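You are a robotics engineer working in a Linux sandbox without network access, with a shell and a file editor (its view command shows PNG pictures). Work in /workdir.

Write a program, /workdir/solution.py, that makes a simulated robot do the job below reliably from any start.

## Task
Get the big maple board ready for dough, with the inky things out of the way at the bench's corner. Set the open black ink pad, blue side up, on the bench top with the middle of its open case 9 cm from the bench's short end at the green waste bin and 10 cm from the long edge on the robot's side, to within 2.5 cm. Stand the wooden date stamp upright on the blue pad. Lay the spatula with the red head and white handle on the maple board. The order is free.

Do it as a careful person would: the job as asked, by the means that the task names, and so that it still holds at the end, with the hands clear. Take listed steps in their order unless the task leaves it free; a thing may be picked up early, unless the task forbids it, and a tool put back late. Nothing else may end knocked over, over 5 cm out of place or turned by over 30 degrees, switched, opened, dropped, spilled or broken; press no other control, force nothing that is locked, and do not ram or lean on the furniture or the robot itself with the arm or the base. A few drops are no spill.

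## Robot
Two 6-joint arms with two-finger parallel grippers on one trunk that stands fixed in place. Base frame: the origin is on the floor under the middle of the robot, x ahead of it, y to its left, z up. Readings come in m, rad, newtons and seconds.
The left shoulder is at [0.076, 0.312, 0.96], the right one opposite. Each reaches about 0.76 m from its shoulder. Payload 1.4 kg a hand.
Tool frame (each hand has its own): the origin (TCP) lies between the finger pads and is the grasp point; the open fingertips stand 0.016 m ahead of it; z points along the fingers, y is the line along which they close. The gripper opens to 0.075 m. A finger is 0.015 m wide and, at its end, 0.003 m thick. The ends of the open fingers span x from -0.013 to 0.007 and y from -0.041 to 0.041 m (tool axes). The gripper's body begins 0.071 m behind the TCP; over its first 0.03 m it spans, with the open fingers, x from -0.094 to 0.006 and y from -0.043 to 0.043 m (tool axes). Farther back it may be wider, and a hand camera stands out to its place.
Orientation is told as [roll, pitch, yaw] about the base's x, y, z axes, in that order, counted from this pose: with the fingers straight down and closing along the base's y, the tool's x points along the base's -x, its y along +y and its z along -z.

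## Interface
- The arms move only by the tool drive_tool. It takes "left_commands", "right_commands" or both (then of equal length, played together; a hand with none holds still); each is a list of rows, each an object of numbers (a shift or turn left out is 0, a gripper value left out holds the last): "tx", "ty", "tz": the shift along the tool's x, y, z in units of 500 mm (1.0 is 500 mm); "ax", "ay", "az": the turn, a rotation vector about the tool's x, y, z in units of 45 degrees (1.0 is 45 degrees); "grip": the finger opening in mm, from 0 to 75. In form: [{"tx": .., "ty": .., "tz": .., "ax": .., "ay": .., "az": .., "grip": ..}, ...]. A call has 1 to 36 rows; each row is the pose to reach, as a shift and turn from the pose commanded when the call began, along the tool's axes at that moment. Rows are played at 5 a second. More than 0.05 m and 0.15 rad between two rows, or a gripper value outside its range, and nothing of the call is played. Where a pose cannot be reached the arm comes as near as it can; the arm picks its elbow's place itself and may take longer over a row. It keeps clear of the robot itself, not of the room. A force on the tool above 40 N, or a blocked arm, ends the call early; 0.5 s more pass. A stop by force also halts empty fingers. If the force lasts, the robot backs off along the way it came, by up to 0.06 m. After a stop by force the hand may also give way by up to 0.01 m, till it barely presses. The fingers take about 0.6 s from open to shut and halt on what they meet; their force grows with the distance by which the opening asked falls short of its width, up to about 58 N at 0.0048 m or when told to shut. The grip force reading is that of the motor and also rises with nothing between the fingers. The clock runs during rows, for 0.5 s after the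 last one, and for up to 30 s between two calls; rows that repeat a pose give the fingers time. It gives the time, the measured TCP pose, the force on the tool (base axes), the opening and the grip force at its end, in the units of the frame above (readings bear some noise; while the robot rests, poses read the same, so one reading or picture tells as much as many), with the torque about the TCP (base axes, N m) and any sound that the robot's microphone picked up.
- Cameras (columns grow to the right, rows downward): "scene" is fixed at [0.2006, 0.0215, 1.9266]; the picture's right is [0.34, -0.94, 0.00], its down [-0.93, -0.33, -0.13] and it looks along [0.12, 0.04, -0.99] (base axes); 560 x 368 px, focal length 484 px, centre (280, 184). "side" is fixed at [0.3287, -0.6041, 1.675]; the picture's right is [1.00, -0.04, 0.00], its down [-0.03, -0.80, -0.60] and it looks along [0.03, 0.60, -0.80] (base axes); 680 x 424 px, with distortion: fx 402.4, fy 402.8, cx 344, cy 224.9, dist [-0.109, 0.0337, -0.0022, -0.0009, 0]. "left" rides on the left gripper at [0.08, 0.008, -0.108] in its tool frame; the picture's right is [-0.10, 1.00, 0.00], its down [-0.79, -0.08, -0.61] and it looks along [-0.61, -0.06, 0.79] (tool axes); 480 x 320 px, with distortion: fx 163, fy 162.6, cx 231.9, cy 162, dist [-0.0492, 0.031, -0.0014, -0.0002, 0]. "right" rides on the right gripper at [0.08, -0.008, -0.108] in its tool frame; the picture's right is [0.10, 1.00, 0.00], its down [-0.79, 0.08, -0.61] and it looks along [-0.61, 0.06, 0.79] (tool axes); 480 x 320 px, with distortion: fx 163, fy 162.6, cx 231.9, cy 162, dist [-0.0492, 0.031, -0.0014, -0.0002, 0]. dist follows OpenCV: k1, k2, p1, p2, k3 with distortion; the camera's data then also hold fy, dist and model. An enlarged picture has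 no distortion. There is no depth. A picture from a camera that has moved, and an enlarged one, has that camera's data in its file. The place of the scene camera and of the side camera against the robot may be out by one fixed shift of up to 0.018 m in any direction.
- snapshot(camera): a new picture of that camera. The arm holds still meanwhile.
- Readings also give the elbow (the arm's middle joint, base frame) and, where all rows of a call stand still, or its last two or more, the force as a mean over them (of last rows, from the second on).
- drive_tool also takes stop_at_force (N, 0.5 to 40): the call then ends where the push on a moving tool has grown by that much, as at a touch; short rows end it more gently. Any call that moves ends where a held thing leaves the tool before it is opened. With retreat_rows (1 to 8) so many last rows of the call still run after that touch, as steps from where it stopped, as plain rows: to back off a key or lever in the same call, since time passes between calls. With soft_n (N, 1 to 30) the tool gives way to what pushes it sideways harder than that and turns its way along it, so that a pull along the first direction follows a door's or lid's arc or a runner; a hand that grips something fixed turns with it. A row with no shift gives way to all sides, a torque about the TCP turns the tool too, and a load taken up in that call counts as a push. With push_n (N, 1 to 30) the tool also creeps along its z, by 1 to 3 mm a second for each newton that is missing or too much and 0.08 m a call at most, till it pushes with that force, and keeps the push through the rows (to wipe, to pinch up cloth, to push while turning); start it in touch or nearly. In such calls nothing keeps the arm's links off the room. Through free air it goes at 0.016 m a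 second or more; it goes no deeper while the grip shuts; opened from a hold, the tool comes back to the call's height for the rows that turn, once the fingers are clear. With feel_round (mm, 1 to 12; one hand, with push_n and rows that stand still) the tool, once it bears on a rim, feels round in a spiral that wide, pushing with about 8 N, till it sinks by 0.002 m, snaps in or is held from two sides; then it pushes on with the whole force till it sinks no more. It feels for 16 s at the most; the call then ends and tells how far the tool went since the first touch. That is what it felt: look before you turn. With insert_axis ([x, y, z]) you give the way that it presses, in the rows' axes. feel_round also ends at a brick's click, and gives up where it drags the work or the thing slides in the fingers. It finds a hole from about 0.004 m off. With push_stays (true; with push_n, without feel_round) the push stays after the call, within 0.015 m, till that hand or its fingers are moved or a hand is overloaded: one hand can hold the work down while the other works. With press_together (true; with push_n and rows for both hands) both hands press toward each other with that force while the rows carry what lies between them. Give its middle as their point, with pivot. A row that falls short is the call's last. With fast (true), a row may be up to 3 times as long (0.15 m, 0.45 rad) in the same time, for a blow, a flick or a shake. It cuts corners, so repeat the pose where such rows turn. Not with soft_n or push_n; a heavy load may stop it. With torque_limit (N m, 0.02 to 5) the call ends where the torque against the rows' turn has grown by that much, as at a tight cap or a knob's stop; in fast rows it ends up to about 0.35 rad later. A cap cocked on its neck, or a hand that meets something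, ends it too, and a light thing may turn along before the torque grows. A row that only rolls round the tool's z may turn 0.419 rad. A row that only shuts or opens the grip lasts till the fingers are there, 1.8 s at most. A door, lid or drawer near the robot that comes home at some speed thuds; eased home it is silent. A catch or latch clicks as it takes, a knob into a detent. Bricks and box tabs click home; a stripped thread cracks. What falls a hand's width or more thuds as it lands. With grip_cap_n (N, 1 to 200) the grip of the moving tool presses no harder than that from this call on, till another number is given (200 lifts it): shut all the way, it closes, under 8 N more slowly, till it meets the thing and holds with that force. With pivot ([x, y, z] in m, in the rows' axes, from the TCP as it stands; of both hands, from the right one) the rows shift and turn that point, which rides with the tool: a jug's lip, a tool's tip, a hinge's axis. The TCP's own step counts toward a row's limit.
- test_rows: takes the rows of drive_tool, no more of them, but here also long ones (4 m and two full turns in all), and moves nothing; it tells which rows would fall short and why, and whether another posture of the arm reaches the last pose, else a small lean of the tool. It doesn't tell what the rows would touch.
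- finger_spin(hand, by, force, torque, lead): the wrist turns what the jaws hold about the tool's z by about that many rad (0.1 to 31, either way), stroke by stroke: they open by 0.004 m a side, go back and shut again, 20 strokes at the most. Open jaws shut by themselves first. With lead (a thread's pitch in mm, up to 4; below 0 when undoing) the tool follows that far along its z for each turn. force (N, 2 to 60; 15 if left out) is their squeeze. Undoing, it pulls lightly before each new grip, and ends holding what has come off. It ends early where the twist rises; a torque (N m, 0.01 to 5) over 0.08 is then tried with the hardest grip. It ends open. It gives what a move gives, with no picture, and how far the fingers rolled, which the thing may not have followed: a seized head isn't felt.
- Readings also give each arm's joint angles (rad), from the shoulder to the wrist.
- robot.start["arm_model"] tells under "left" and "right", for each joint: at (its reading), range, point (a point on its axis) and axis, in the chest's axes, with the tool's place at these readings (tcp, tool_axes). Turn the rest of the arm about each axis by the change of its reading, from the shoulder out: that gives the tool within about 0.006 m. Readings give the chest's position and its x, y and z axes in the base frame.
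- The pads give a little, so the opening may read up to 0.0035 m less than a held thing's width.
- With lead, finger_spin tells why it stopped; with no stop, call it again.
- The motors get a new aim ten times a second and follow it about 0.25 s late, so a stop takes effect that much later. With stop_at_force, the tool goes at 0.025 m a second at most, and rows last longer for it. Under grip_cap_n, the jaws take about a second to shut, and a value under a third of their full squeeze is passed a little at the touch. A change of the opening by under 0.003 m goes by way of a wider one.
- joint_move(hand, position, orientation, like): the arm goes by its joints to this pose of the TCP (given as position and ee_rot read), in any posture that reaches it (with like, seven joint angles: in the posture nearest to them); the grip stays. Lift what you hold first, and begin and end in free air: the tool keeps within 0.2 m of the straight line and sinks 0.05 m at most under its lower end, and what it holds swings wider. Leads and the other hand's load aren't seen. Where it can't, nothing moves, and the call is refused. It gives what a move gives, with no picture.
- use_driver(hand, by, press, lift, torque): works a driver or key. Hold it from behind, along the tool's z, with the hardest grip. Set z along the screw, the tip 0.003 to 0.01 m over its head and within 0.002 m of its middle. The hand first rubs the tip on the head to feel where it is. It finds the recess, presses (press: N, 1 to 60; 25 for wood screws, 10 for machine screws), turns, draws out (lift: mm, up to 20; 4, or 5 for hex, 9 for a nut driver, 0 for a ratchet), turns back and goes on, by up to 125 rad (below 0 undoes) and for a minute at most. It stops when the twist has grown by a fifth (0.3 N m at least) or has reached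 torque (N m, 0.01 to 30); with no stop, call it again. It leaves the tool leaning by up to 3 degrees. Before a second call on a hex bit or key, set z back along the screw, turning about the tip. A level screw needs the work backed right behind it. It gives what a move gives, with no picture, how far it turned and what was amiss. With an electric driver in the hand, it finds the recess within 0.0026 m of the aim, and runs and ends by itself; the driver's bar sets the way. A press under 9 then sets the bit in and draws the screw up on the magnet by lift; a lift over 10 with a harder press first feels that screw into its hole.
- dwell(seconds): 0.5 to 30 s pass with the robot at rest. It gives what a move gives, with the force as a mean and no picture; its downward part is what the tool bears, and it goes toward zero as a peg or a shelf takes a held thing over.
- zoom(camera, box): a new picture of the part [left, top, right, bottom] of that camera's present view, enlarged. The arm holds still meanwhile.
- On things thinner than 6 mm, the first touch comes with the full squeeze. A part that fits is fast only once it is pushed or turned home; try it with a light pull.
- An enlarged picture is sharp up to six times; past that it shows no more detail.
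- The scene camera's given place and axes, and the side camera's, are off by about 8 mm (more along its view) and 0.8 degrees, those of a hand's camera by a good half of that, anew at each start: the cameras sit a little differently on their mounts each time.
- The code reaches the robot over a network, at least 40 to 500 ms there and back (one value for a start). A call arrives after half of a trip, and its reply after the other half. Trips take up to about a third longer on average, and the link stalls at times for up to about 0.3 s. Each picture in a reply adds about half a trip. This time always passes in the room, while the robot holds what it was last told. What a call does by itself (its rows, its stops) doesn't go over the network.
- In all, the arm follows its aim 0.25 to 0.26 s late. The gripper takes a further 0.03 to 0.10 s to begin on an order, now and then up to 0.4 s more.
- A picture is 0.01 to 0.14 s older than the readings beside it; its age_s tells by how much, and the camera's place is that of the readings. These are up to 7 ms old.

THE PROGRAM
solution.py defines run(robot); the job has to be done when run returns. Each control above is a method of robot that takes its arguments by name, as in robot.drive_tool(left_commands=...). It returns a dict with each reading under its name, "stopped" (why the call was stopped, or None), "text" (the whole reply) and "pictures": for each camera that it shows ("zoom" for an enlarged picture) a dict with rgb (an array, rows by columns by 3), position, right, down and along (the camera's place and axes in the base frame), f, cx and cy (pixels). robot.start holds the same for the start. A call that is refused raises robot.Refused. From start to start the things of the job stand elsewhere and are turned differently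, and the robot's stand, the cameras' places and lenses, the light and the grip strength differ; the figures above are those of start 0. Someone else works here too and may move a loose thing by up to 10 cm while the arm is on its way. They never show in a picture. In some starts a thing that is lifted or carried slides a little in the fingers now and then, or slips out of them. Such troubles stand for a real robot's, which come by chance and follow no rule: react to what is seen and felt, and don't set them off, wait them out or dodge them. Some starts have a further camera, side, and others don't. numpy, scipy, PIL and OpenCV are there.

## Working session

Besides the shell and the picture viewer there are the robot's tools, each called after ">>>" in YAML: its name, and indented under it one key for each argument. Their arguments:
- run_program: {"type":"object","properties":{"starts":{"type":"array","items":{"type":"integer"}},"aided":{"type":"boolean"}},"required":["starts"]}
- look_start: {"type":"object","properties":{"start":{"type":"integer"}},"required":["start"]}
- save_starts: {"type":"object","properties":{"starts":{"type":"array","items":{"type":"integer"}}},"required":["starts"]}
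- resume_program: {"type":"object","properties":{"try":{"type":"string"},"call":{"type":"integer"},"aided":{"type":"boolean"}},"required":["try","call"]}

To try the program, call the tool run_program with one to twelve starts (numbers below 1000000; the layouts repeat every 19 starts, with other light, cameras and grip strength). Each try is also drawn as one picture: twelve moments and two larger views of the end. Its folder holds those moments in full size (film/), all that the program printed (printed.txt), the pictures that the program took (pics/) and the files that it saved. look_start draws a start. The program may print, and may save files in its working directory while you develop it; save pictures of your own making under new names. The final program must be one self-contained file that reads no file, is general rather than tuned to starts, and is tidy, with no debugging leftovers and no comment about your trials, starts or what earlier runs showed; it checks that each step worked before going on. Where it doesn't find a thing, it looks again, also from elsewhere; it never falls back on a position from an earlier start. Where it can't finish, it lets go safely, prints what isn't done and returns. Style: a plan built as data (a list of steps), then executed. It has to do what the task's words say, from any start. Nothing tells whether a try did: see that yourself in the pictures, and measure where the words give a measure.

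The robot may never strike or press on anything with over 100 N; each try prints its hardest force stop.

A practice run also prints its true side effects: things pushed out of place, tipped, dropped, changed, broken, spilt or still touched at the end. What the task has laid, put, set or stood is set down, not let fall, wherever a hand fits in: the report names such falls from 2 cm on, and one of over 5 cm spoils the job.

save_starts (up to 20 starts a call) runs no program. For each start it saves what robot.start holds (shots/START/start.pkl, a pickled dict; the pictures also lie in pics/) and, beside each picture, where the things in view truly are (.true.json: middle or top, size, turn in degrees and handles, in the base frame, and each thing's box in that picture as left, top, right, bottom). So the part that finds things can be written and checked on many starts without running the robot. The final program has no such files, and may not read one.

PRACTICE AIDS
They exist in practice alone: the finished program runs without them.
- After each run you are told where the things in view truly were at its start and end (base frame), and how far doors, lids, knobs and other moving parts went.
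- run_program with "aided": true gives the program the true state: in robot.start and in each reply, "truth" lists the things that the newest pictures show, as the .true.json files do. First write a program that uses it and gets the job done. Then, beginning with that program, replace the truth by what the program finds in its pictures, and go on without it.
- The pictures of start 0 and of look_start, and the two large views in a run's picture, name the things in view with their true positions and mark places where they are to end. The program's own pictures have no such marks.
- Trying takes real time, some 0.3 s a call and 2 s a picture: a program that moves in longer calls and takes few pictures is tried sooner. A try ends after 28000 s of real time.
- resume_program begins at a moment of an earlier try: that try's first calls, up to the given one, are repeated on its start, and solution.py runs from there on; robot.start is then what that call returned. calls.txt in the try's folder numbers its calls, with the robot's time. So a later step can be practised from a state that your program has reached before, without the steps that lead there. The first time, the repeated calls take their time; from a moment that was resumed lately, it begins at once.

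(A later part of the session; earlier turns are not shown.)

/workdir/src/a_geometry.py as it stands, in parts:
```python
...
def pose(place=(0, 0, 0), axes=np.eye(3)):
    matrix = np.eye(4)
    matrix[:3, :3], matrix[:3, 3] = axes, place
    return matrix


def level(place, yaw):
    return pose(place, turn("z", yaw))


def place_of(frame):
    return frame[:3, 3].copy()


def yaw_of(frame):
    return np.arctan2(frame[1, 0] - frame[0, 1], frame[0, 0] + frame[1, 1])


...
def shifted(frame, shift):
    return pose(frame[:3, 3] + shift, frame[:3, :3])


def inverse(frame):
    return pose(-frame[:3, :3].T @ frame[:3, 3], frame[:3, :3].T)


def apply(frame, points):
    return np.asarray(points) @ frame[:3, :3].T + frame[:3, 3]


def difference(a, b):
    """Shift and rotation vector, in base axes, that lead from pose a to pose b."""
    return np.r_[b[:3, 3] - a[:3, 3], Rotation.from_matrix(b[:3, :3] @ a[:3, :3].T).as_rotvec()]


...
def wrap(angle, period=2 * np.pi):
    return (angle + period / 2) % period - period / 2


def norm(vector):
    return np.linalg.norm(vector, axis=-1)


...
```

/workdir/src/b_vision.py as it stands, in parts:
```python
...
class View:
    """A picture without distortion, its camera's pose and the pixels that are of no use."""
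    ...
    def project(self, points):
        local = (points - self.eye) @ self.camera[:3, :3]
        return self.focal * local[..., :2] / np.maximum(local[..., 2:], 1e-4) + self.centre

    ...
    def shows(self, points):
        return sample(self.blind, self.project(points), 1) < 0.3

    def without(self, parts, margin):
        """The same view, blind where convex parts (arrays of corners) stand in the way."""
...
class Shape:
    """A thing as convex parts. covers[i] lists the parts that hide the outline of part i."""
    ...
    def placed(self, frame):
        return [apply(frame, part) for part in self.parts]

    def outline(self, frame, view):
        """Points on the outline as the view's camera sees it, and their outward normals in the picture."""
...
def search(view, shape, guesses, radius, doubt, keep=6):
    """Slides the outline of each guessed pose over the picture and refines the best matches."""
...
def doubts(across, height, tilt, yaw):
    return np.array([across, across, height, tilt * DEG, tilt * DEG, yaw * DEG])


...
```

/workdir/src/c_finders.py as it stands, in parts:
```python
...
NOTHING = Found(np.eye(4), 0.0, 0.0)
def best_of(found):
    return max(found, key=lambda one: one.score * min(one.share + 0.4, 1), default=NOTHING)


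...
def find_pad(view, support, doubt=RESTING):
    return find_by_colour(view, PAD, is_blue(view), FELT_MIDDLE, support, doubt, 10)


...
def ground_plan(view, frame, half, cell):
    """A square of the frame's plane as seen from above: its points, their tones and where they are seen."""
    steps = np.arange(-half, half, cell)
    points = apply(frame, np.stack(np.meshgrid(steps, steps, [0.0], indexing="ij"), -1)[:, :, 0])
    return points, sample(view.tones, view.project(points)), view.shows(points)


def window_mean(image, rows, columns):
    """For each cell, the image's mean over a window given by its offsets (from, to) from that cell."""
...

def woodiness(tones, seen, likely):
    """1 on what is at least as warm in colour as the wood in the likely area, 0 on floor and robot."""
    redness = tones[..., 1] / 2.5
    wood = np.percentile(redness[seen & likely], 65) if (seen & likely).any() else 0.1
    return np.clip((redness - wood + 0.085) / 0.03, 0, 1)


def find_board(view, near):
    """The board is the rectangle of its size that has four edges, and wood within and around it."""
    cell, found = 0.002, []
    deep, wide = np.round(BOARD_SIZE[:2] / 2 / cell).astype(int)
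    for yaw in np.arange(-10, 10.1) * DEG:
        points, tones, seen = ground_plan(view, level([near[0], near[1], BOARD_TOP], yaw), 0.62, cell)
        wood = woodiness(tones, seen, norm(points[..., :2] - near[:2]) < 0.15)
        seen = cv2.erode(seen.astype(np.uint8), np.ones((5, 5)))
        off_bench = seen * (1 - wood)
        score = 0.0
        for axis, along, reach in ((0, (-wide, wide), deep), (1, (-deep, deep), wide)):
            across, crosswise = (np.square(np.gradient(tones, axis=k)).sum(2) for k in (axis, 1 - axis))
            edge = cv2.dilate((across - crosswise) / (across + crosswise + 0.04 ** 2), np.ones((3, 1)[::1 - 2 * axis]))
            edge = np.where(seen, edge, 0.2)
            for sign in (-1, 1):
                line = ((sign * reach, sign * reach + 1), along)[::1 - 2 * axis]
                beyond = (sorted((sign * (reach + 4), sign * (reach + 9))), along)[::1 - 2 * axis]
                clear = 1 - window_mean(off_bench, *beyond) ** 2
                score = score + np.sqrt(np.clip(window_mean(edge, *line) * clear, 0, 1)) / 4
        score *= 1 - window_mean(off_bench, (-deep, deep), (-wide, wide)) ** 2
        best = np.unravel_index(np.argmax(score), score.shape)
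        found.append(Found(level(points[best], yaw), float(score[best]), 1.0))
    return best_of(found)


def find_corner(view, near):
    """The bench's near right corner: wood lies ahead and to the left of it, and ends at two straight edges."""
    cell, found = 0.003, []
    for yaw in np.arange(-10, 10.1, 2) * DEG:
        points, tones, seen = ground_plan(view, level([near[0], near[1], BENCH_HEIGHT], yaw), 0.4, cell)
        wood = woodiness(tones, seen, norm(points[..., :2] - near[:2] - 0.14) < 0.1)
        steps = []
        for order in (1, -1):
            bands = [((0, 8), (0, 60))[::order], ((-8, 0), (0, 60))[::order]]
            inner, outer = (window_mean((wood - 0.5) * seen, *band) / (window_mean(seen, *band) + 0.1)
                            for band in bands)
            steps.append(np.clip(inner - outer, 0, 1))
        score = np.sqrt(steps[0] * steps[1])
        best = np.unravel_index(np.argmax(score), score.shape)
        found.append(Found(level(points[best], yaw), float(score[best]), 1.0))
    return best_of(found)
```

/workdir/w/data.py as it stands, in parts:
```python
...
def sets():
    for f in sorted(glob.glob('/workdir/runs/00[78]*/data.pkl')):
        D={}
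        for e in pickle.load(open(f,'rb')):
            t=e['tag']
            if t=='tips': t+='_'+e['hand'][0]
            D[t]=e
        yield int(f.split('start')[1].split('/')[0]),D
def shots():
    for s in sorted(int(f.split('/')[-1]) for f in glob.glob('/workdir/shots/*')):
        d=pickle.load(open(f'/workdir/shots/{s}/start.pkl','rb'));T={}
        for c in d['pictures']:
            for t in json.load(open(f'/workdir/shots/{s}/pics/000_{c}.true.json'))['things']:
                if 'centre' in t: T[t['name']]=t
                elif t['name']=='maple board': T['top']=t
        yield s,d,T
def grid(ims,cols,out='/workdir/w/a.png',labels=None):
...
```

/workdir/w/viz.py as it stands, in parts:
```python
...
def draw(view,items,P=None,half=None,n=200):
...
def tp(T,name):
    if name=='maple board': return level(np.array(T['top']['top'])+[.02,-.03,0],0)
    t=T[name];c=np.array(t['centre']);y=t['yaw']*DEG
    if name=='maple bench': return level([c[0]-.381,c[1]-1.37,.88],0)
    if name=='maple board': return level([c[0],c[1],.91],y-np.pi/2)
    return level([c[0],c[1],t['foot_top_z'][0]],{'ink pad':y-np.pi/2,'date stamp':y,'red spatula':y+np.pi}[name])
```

View /workdir/start0/pics/000_side.png

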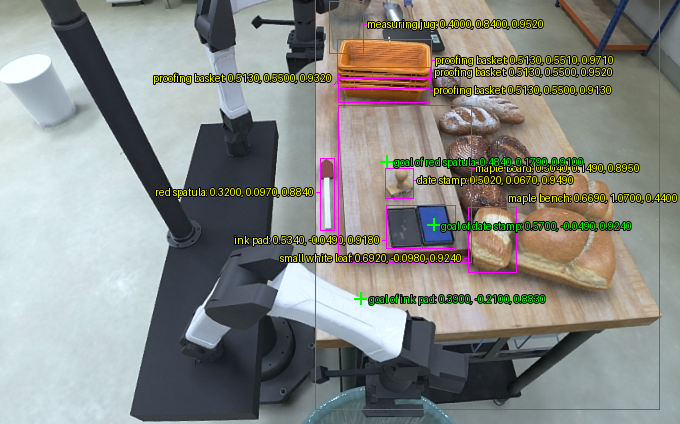

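```bash
cd /workdir && cat > w/t.py <<'E'
from viz import *
ims=[];L=[]
for s,D in sets():
    for tag in ('scene','goal_hi','goal'):
        e=D[tag];v=View.of(e['pic']);C=tp(e['truth'],'maple bench');t0=time.time()
        f=find_corner(v,place_of(C)+[.02,.02,0])
        d=difference(C,f.pose)
        print(s,tag,round(f.score,2),(d[:2]*1000).round(),round(d[5]/DEG),round(time.time()-t0,2),end=' | ')
        if tag!='goal_hi' and len(ims)<16:
            ims.append(cv2.resize(draw(v,[(BENCH,f.pose)]),(300,200)));L.append(s)
    print()
grid(ims,4,labels=L)
E
python3 w/t.py
```

```text
5 scene 0.81 [1. 1.] 0 0.14 | 5 goal_hi 0.46 [28.  1.] 0 0.14 | 5 goal 0.54 [16.  7.] -2 0.16 | 
7 scene 0.88 [-2.  1.] 0 0.15 | 7 goal_hi 0.56 [368. 261.] 6 0.13 | 7 goal 0.55 [16. -5.] 0 0.14 | 
9 scene 0.58 [7. 4.] 0 0.14 | 9 goal_hi 0.47 [55.  1.] 0 0.13 | 9 goal 0.67 [42.  3.] -2 0.14 | 
11 scene 0.85 [-5. 22.] 0 0.14 | 11 goal_hi 0.59 [28.  4.] 0 0.15 | 11 goal 0.52 [17.  1.] 2 0.13 | 
12 scene 0.79 [-26.  -5.] 0 0.14 | 12 goal_hi 0.5 [403. 308.] -4 0.15 | 12 goal 0.48 [336. 331.] 10 0.14 | 
13 scene 0.73 [7. 7.] -2 0.14 | 13 goal_hi 0.57 [388.  -1.] 10 0.15 | 13 goal 0.57 [47. -7.] 2 0.14 | 
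17 scene 0.81 [0. 5.] -2 0.14 | 17 goal_hi 0.55 [31.  7.] 0 0.14 | 17 goal 0.48 [-1. 26.] -10 0.13 | 
21 scene 0.67 [-8.  4.] 0 0.14 | 21 goal_hi 0.58 [341. 267.] 10 0.14 | 21 goal 0.58 [344. 358.] 8 0.15 | 
22 scene 0.71 [19. -8.] 0 0.15 | 22 goal_hi 0.57 [42. -7.] 4 0.15 | 22 goal 0.52 [16.  1.] 0 0.15 | 
25 scene 0.74 [-47.  31.] 0 0.15 | 25 goal_hi 0.53 [324. 261.] 10 0.15 | 25 goal 0.58 [50.  0.] 4 0.15 | 
27 scene 0.88 [-2.  1.] 0 0.16 | 27 goal_hi 0.58 [34.  1.] 0 0.13 | 27 goal 0.52 [9. 4.] -2 0.14 | 
33 scene 0.44 [-2.  9.] 2 0.14 | 33 goal_hi 0.52 [38. -4.] 2 0.15 | 33 goal 0.66 [49. -2.] 0 0.15 | 
35 scene 0.65 [ -2. -26.] 0 0.14 | 35 goal_hi 0.54 [391.   2.] 10 0.14 | 35 goal 0.58 [364. 350.] -4 0.15 | 
38 scene 0.72 [10. 13.] 0 0.17 | 38 goal_hi 0.52 [61. 13.] 0 0.15 | 38 goal 0.6 [55. 10.] 0 0.15 | 
```

View /workdir/w/a.png

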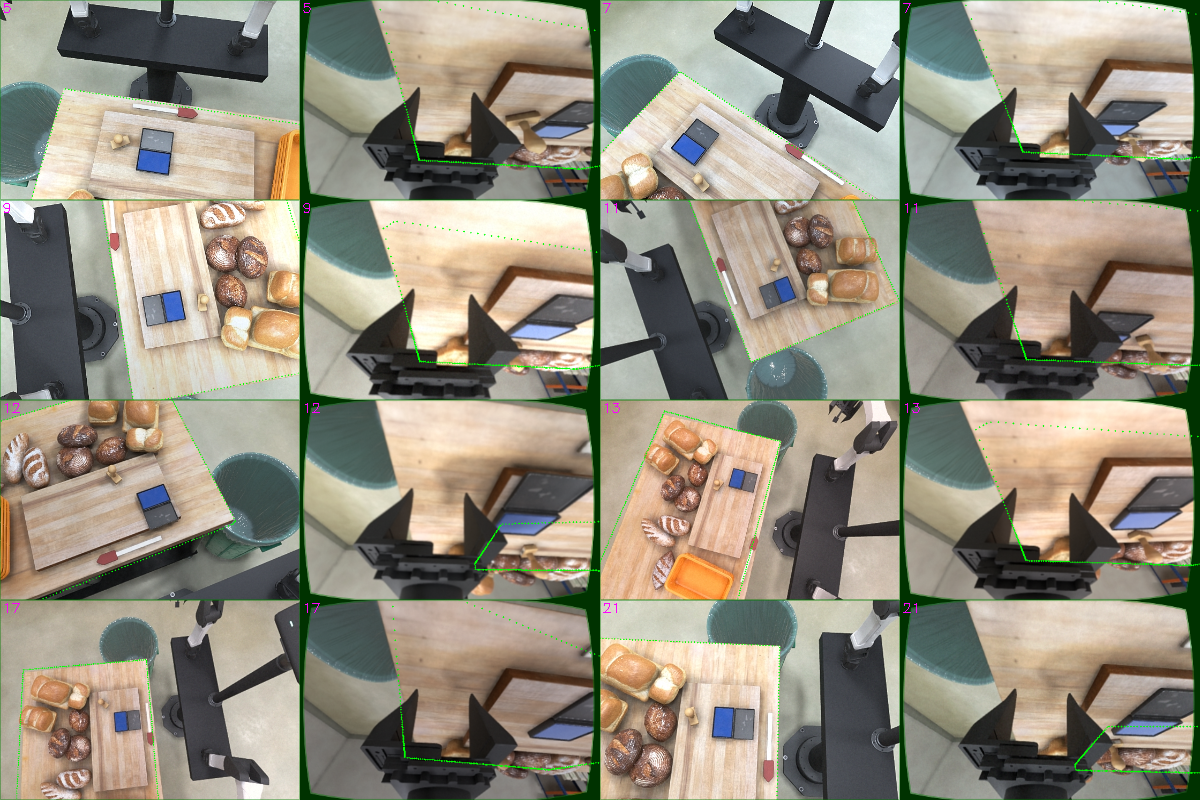

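```bash
cd /workdir && cat > w/t.py <<'E'
from viz import *
ims=[];L=[]
V=[(s,View.of(d['pictures']['scene']),T) for s,d,T in shots()]+[(s+1000,View.of(D['scene']['pic']),D['scene']['truth']) for s,D in sets()]
n=0
for s,v,T in V:
    C=place_of(tp(T,'maple bench'));k=np.linspace(0,.35,36)[:,None]
    a=v.shows(C+[0,-.015,0]+k*[1,0,0]).mean();b=v.shows(C+[-.015,0,0]+k*[0,1,0]).mean()
    p=v.shows(C+PAD_GOAL+box((-.072,0,.072),(-.055,0,.055),[0])).mean()
    bb=v.shows(BOARD.outline(tp(T,'maple board'),v)[0]).mean()
    if min(a,b,p)<.9 or bb<.9: print(s,np.round([a,b,p,bb],2),end=' ; ')
    if s in (5,75,1022):
        b=find_board(v,place_of(find_pad(v,lambda p:BOARD_TOP).pose))
        ims.append(draw(v,[(BOARD,b.pose)]));L.append(s)
D=dict(sets())[22];v=View.of(D['scene_board']['pic']);b=find_board(v,place_of(find_pad(v,lambda p:BOARD_TOP).pose));ims.append(draw(v,[(BOARD,b.pose)]));L.append(b.score)
grid(ims,2,labels=L)
E
python3 w/t.py
```

```text
2 [1.   1.   1.   0.74] ; 3 [0.81 1.   1.   1.  ] ; 5 [1.   1.   1.   0.68] ; 6 [0.06 1.   1.   1.  ] ; 7 [1.   1.   1.   0.66] ; 9 [0.33 0.92 1.   1.  ] ; 10 [1.   1.   1.   0.82] ; 14 [1.   1.   1.   0.75] ; 16 [0.47 1.   1.   0.96] ; 18 [1.   1.   1.   0.76] ; 40 [0.75 1.   1.   1.  ] ; 43 [1.  1.  1.  0.6] ; 46 [1.   1.   1.   0.79] ; 51 [0.75 0.86 1.   0.91] ; 53 [0.56 1.   1.   0.92] ; 55 [1.   1.   1.   0.67] ; 56 [0.64 1.   1.   0.96] ; 59 [1.   1.   1.   0.71] ; 61 [0.81 1.   1.   0.99] ; 62 [0.25 1.   0.89 1.  ] ; 73 [1.   1.   1.   0.85] ; 75 [0.78 1.   1.   1.  ] ; 1005 [1.   1.   1.   0.68] ; 1007 [1.   1.   1.   0.66] ; 1009 [0.33 0.92 1.   1.  ] ; 1021 [1.   1.   1.   0.66] ; 
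```

View /workdir/w/a.png

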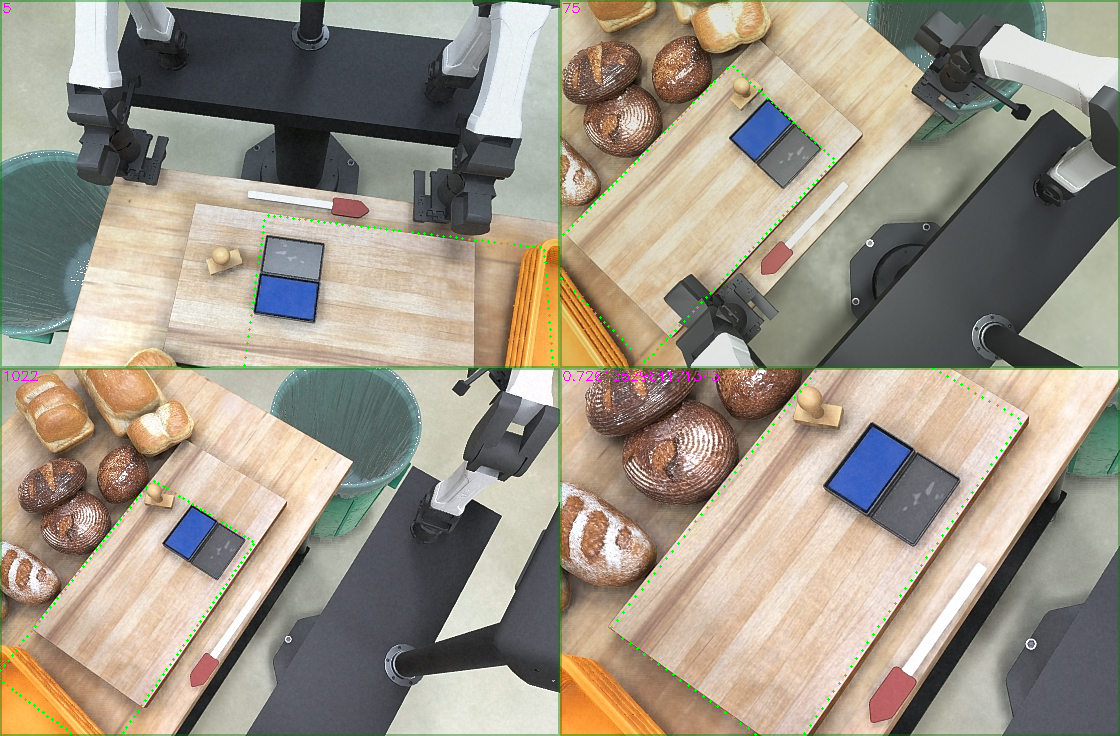

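```bash
cd /workdir && python3 - <<'E'
import re
s=open('src/c_finders.py').read()
a=s.index('def find_board');b=s.index('def find_corner')
s=s[:a]+'''def find_board(view, near):
    """The board is the rectangle of its size with four edges, plain wood within and the bench around it."""
    cell, found = 0.002, []
    deep, wide = np.round(BOARD_SIZE[:2] / 2 / cell).astype(int)
    for yaw in np.arange(-8, 8.1) * DEG:
        points, tones, seen = ground_plan(view, level([near[0], near[1], BOARD_TOP], yaw), 0.62, cell)
        likely = seen & (norm(points[..., :2] - near[:2]) < 0.16)
        if not likely.any():
            return NOTHING
        off_bench = seen * (1 - woodiness(tones, likely))
        strange = seen * np.clip(norm((tones - np.median(tones[likely], 0)) / [0.5, 0.2, 0.25]) - 1, 0, 1)
        seen = cv2.erode(seen.astype(np.uint8), np.ones((5, 5)))
        changes = [np.square(np.gradient(tones, axis=axis)).sum(2) for axis in (0, 1)]
        score = 0.0
        for axis, order, along, reach in ((0, 1, (-wide, wide), deep), (1, -1, (-deep, deep), wide)):
            edge = (changes[axis] - changes[1 - axis]) / (sum(changes) + 0.03 ** 2)
            edge = np.where(seen, cv2.dilate(edge, np.ones((3, 1)[::order])), 0.2)
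            for sign in (-1, 1):
                line, within, beyond = ((sorted(sign * (reach + np.array(band))), along)[::order]
                                        for band in ((0, 1), (-14, -3), (4, 9)))
                clear = (1 - window_mean(off_bench, *beyond) ** 2) * (1 - window_mean(strange, *within)) ** 2
                score = score + np.sqrt(np.clip(window_mean(edge, *line) * clear, 0, 1)) / 4
        score *= 1 - window_mean(strange, (-deep, deep), (-wide, wide))
        best = np.unravel_index(np.argmax(score), score.shape)
        found.append(Found(level(points[best], yaw), float(score[best]), 1.0))
    return best_of(found)


'''+s[b:]
s=s.replace('''def woodiness(tones, seen, likely):''','def woodiness(tones, likely):').replace("redness[seen & likely], 65) if (seen & likely).any()","redness[likely], 65) if likely.any()").replace("woodiness(tones, seen, norm(points[..., :2] - near[:2] - 0.14) < 0.1)","woodiness(tones, seen & (norm(points[..., :2] - near[:2] - 0.14) < 0.1))")
open('src/c_finders.py','w').write(s)
E
cat > w/t.py <<'E'
from viz import *
ims=[];L=[];st=[]
V=[(s,View.of(d['pictures']['scene']),T) for s,d,T in shots()]+[(s+1000,View.of(D['scene']['pic']),D['scene']['truth']) for s,D in sets()]
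for s,v,T in V:
    p=find_pad(v,lambda p:BOARD_TOP);t0=time.time();b=find_board(v.without(PAD.placed(p.pose),.004),place_of(p.pose));t1=time.time()
    e=difference(tp(T,'ink pad'),p.pose);eb=difference(tp(T,'maple board'),b.pose)
    st.append([s,b.score,norm((eb-e)[:2])*1000,eb[5]/DEG,t1-t0])
    if st[-1][2]>12:
        print(np.round(st[-1],2).tolist());ims.append(draw(v,[(BOARD,b.pose),(PAD,p.pose)],half=.6));L.append(s)
st=np.array(st);print(np.percentile(st,[0,10,50,90,100],axis=0).round(2))
if ims: grid(ims[:12],4,labels=L)
E
python3 w/t.py
```

```text
[[   0.      0.63    1.     -2.      1.57]
 [   7.3     0.7     1.41   -1.      1.66]
 [  56.5     0.77    3.      0.      2.06]
 [1015.8     0.87    5.      0.      2.32]
 [1038.      0.92   10.44    1.      2.71]]
```

```bash
cd /workdir && cat > w/t.py <<'E'
from viz import *
def stamp_candidates(view, area, support):
    found=[]
    for place in area:
        if view.shows(place[None]).all():
            found+=search(view,STAMP,[level(place,yaw) for yaw in np.arange(0,180,20)*DEG],.075,RESTING,keep=2)[:1]
    return sorted(found,key=lambda one: -one.score * min(one.share + 0.4, 1))
ims=[];L=[];st=[]
V=[(s,View.of(d['pictures']['scene']),T) for s,d,T in shots()]+[(s+1000,View.of(D['scene_board']['pic']),D['scene']['truth']) for s,D in sets()]
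for s,v,T in V:
    p=find_pad(v,lambda p:BOARD_TOP);e=difference(tp(T,'ink pad'),p.pose);B=shifted(tp(T,'maple board'),e[:3]);t0=time.time()
    area=apply(B,box((-.09,0,.09),np.linspace(-.21,.21,5),[0]))
    F=stamp_candidates(v.without(PAD.placed(p.pose),.002),area,None);S=place_of(tp(T,'date stamp'))+e[:3]
    ok=[norm(place_of(f.pose)-S)<.012 for f in F]
    k=ok.index(True) if any(ok) else -1
    print(s,k,round(F[k].score,2),round(max(f.score*min(f.share+.4,1) for f,o in zip(F,ok) if norm(place_of(f.pose)-S)>.03),2),round(wrap(yaw_of(F[k].pose)-yaw_of(tp(T,'date stamp')),np.pi)/DEG),round(time.time()-t0,1),end=' ; ')
E
python3 w/t.py
```

```text
0 0 0.77 0.49 3 0.8 ; 1 0 0.71 0.55 -2 0.7 ; 2 0 0.8 0.46 4 0.8 ; 3 0 0.76 0.53 -1 0.7 ; 4 0 0.74 0.48 1 0.9 ; 5 0 0.71 0.4 1 0.7 ; 6 0 0.76 0.53 -4 0.8 ; 7 0 0.78 0.46 0 0.7 ; 8 0 0.69 0.56 -2 0.7 ; 9 0 0.81 0.54 -1 0.8 ; 10 0 0.76 0.58 2 0.7 ; 11 0 0.75 0.51 -2 0.8 ; 12 0 0.77 0.43 0 0.9 ; 13 0 0.71 0.54 8 0.8 ; 14 0 0.75 0.55 -2 0.6 ; 15 0 0.77 0.51 3 1.0 ; 16 0 0.82 0.49 -1 0.9 ; 17 0 0.76 0.6 1 0.8 ; 18 0 0.77 0.51 -5 0.7 ; 19 0 0.7 0.51 1 0.9 ; 40 0 0.73 0.54 6 0.8 ; 41 0 0.76 0.56 -2 0.8 ; 42 0 0.65 0.48 1 0.8 ; 43 0 0.69 0.52 -2 0.5 ; 44 0 0.67 0.5 -5 0.9 ; 45 0 0.69 0.45 1 0.9 ; 46 0 0.76 0.57 -1 0.7 ; 47 0 0.76 0.57 -1 0.8 ; 48 0 0.74 0.53 -7 0.8 ; 49 0 0.74 0.45 -4 0.9 ; 50 0 0.75 0.48 -1 0.9 ; 51 0 0.78 0.46 -2 0.9 ; 52 0 0.76 0.43 -2 1.0 ; 53 0 0.76 0.56 4 1.0 ; 54 0 0.76 0.5 2 0.9 ; 55 0 0.8 0.46 -1 0.7 ; 56 0 0.82 0.46 -3 0.9 ; 57 0 0.7 0.55 -1 0.8 ; 58 0 0.68 0.58 5 0.8 ; 59 0 0.77 0.53 -1 0.6 ; 60 0 0.73 0.49 -4 0.8 ; 61 0 0.79 0.49 0 0.8 ; 62 0 0.8 0.44 -4 0.7 ; 63 0 0.68 0.42 -5 0.9 ; 64 0 0.69 0.54 3 0.8 ; 65 0 0.78 0.55 1 0.8 ; 66 0 0.72 0.52 0 0.7 ; 67 0 0.72 0.45 2 0.9 ; 68 0 0.76 0.49 5 0.9 ; 69 0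 0.77 0.54 0 0.8 ; 70 0 0.77 0.52 -3 0.8 ; 71 0 0.65 0.63 9 0.8 ; 72 0 0.79 0.45 -2 1.0 ; 73 0 0.72 0.49 2 0.9 ; 74 0 0.84 0.46 2 0.9 ; 75 0 0.73 0.47 -5 0.8 ; 76 0 0.77 0.44 0 0.9 ; 77 0 0.59 0.46 6 0.9 ; 78 0 0.76 0.53 3 0.8 ; 79 0 0.72 0.49 -3 0.8 ; 1005 0 0.77 0.36 3 0.8 ; 1007 0 0.82 0.38 0 0.8 ; 1009 0 0.85 0.52 0 0.9 ; 1011 0 0.82 0.49 -1 1.0 ; 1012 0 0.84 0.46 0 1.0 ; 1013 0 0.84 0.5 1 1.0 ; 1017 0 0.85 0.48 -3 0.8 ; 1021 0 0.79 0.43 2 0.7 ; 1022 0 0.83 0.42 -1 0.9 ; 1025 0 0.73 0.47 6 1.1 ; 1027 0 0.85 0.48 -2 0.8 ; 1033 0 0.83 0.53 2 0.8 ; 1035 0 0.78 0.45 2 0.9 ; 1038 0 0.8 0.48 2 0.9 ; 
```

```bash
cd /workdir && cat > w/t.py <<'E'
from viz import *
S=dict(sets());ims=[]
for s,tag in ((5,'goal'),(9,'pad'),(5,'tips2'),(9,'pad_z'),(11,'stamp_z'),(12,'spat')):
    e=S[s][tag];v=View.of(e['pic']);h,p,R,g=e['hand'];T=pose(p,R);im=v.rgb.copy()
    for sg in (-1,1):
        for P,c in (((.004,g/2+.002,.016),(255,0,0)),((.004,g/2-.004,0),(0,255,0)),((.004,g/2+.006,0),(0,255,0)),((-.044,g/2,-.071),(0,0,255)),((0,0,0),(255,255,0))):
            q=v.project(apply(T,np.array(P)*[1,sg,1]));cv2.circle(im,tuple(int(round(x)) for x in q),2,c,-1)
    ims.append(im)
grid(ims,3)
E
python3 w/t.py
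```

```text
(no output)
```

View /workdir/w/a.png

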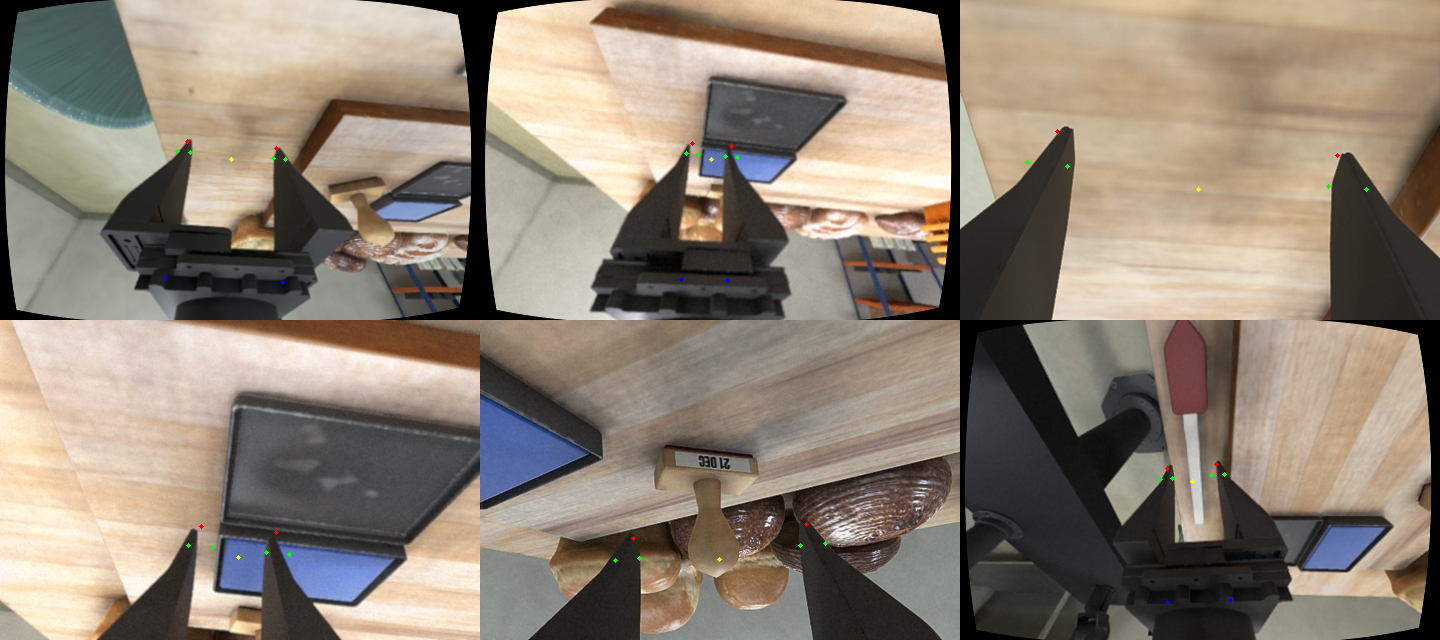

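```bash
cd /workdir && cat > w/t.py <<'E'
from viz import *
def fingertips(gap):
    wedge = np.array([(0.004, 0.0005, 0.016), (0.004, 0.0029, 0.016), (0.004, 0.0057, 0.001), (0.004, -0.0043, 0.001)])
    return Shape([(wedge + [0, gap / 2, 0]) * [1, side, 1] for side in (-1, 1)], [[], []], 0.0008, 0.0005)
def gripper(gap):
    finger = np.vstack([box((0, 0.006), (0, 0.003), [0.016]), box((-0.075, -0.012), (0, 0.026), [-0.06])])
    return [(finger + [0, gap / 2, 0]) * [1, side, 1] for side in (-1, 1)] + [box((-0.094, -0.012), (-0.03-gap/2, 0.03+gap/2), (-0.056, -0.14))]
ims=[];L=[];A=[];im2=[]
for s,D in sets():
    for tag in ('tips_left','tips_right','tips2'):
        e=D[tag];v=View.of(e['pic']);h,p,R,g=e['hand'];T=pose(p,R);sh=fingertips(g)
        f=search(v,sh,[shifted(T,k*v.camera[:3,2]) for k in (-.008,-.004,0,.004,.008)],.012,doubts(.005,.005,.5,.5))[0]
        c=apply(inverse(T),apply(f.pose,sh.middle))-sh.middle;A.append(c)
        print(s,tag,round(f.score,2),(c*1000).round(1),end=' | ')
        if tag!='tips2': ims.append(draw(v,[(sh,f.pose)],half=.5)[40:120]);L.append(s)
    print()
    if len(im2)<4:
        e=D[['goal','pad','pad_z','stamp_z'][len(im2)]];h,p,R,g=e['hand'];v=View.of(e['pic'],-R@c)
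        im2.append(draw(v.without([apply(pose(p,R),q) for q in gripper(g)],.001),[],half=.6))
print(np.mean(A,0),np.std(A,0))
grid(ims,5,labels=L);a=np.array(Image.open('w/a.png'));grid(im2,4);b=np.array(Image.open('w/a.png'));Image.fromarray(np.vstack([a[:,:b.shape[1]],b])).save('w/a.png')
E
python3 w/t.py
```

```text
5 tips_left 0.64 [ 4.1  4.6 -0.2] | 5 tips_right 0.63 [ 2.3  2.5 -1.3] | 5 tips2 0.66 [ 1.2  2.2 -0.3] | 
7 tips_left 0.66 [-5.2  4.2  6.3] | 7 tips_right 0.68 [ 0.8 -2.5 -0.9] | 7 tips2 0.68 [ 1.6 -3.2 -1.2] | 
9 tips_left 0.61 [-4.  -1.2  4.5] | 9 tips_right 0.67 [ 2.9 -3.6 -7. ] | 9 tips2 0.7 [ 2.2 -3.4 -6.7] | 
11 tips_left 0.68 [ 1.  -1.1  2.7] | 11 tips_right 0.7 [ 5.1 -0.4 -1.2] | 11 tips2 0.7 [ 4.9 -1.6 -1.5] | 
12 tips_left 0.69 [-1.1  2.2  5.1] | 12 tips_right 0.7 [-2.5 -7.4  2. ] | 12 tips2 0.69 [-2.2 -8.8  1.7] | 
13 tips_left 0.69 [2.9 1.9 2.2] | 13 tips_right 0.67 [ 2.4 -3.  -3.8] | 13 tips2 0.66 [ 3.2 -2.1 -3.7] | 
17 tips_left 0.62 [ 4.5 -3.1  2.8] | 17 tips_right 0.68 [-0.2 -1.   0.2] | 17 tips2 0.67 [-1.5  0.3 -0. ] | 
21 tips_left 0.68 [ 1.7  2.9 -3. ] | 21 tips_right 0.72 [-2.6 -3.2  1.6] | 21 tips2 0.69 [-1.4 -4.1  2.1] | 
22 tips_left 0.6 [ 2.5 -2.3 -1.3] | 22 tips_right 0.68 [ 0.1 -0.5  2.4] | 22 tips2 0.67 [-0.6 -1.5  2.9] | 
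25 tips_left 0.67 [-1.5  4.5  3.2] | 25 tips_right 0.65 [-1.3  3.7 -3.6] | 25 tips2 0.64 [-1.9  2.  -3. ] | 
27 tips_left 0.69 [-0.4  2.5  1.7] | 27 tips_right 0.7 [ 4.1 -2.7 -1. ] | 27 tips2 0.68 [ 3.4 -1.2 -1. ] | 
33 tips_left 0.69 [ 4.8  5.  -7.7] | 33 tips_right 0.7 [-7.2 -1.1  4.5] | 33 tips2 0.68 [-7.3 -2.5  4.6] | 
35 tips_left 0.66 [ 9.2  1.6 -8.3] | 35 tips_right 0.68 [-1.7 -2.9 10.9] | 35 tips2 0.68 [-2.7 -4.3 11.5] | 
38 tips_left 0.65 [-2.5 -2.2  2.1] | 38 tips_right 0.65 [-1.3 -0.   0.5] | 38 tips2 0.64 [-0.1  1.2  0.2] | 
[ 0.0004 -0.0007  0.0005] [0.0034 0.0031 0.0042]
```

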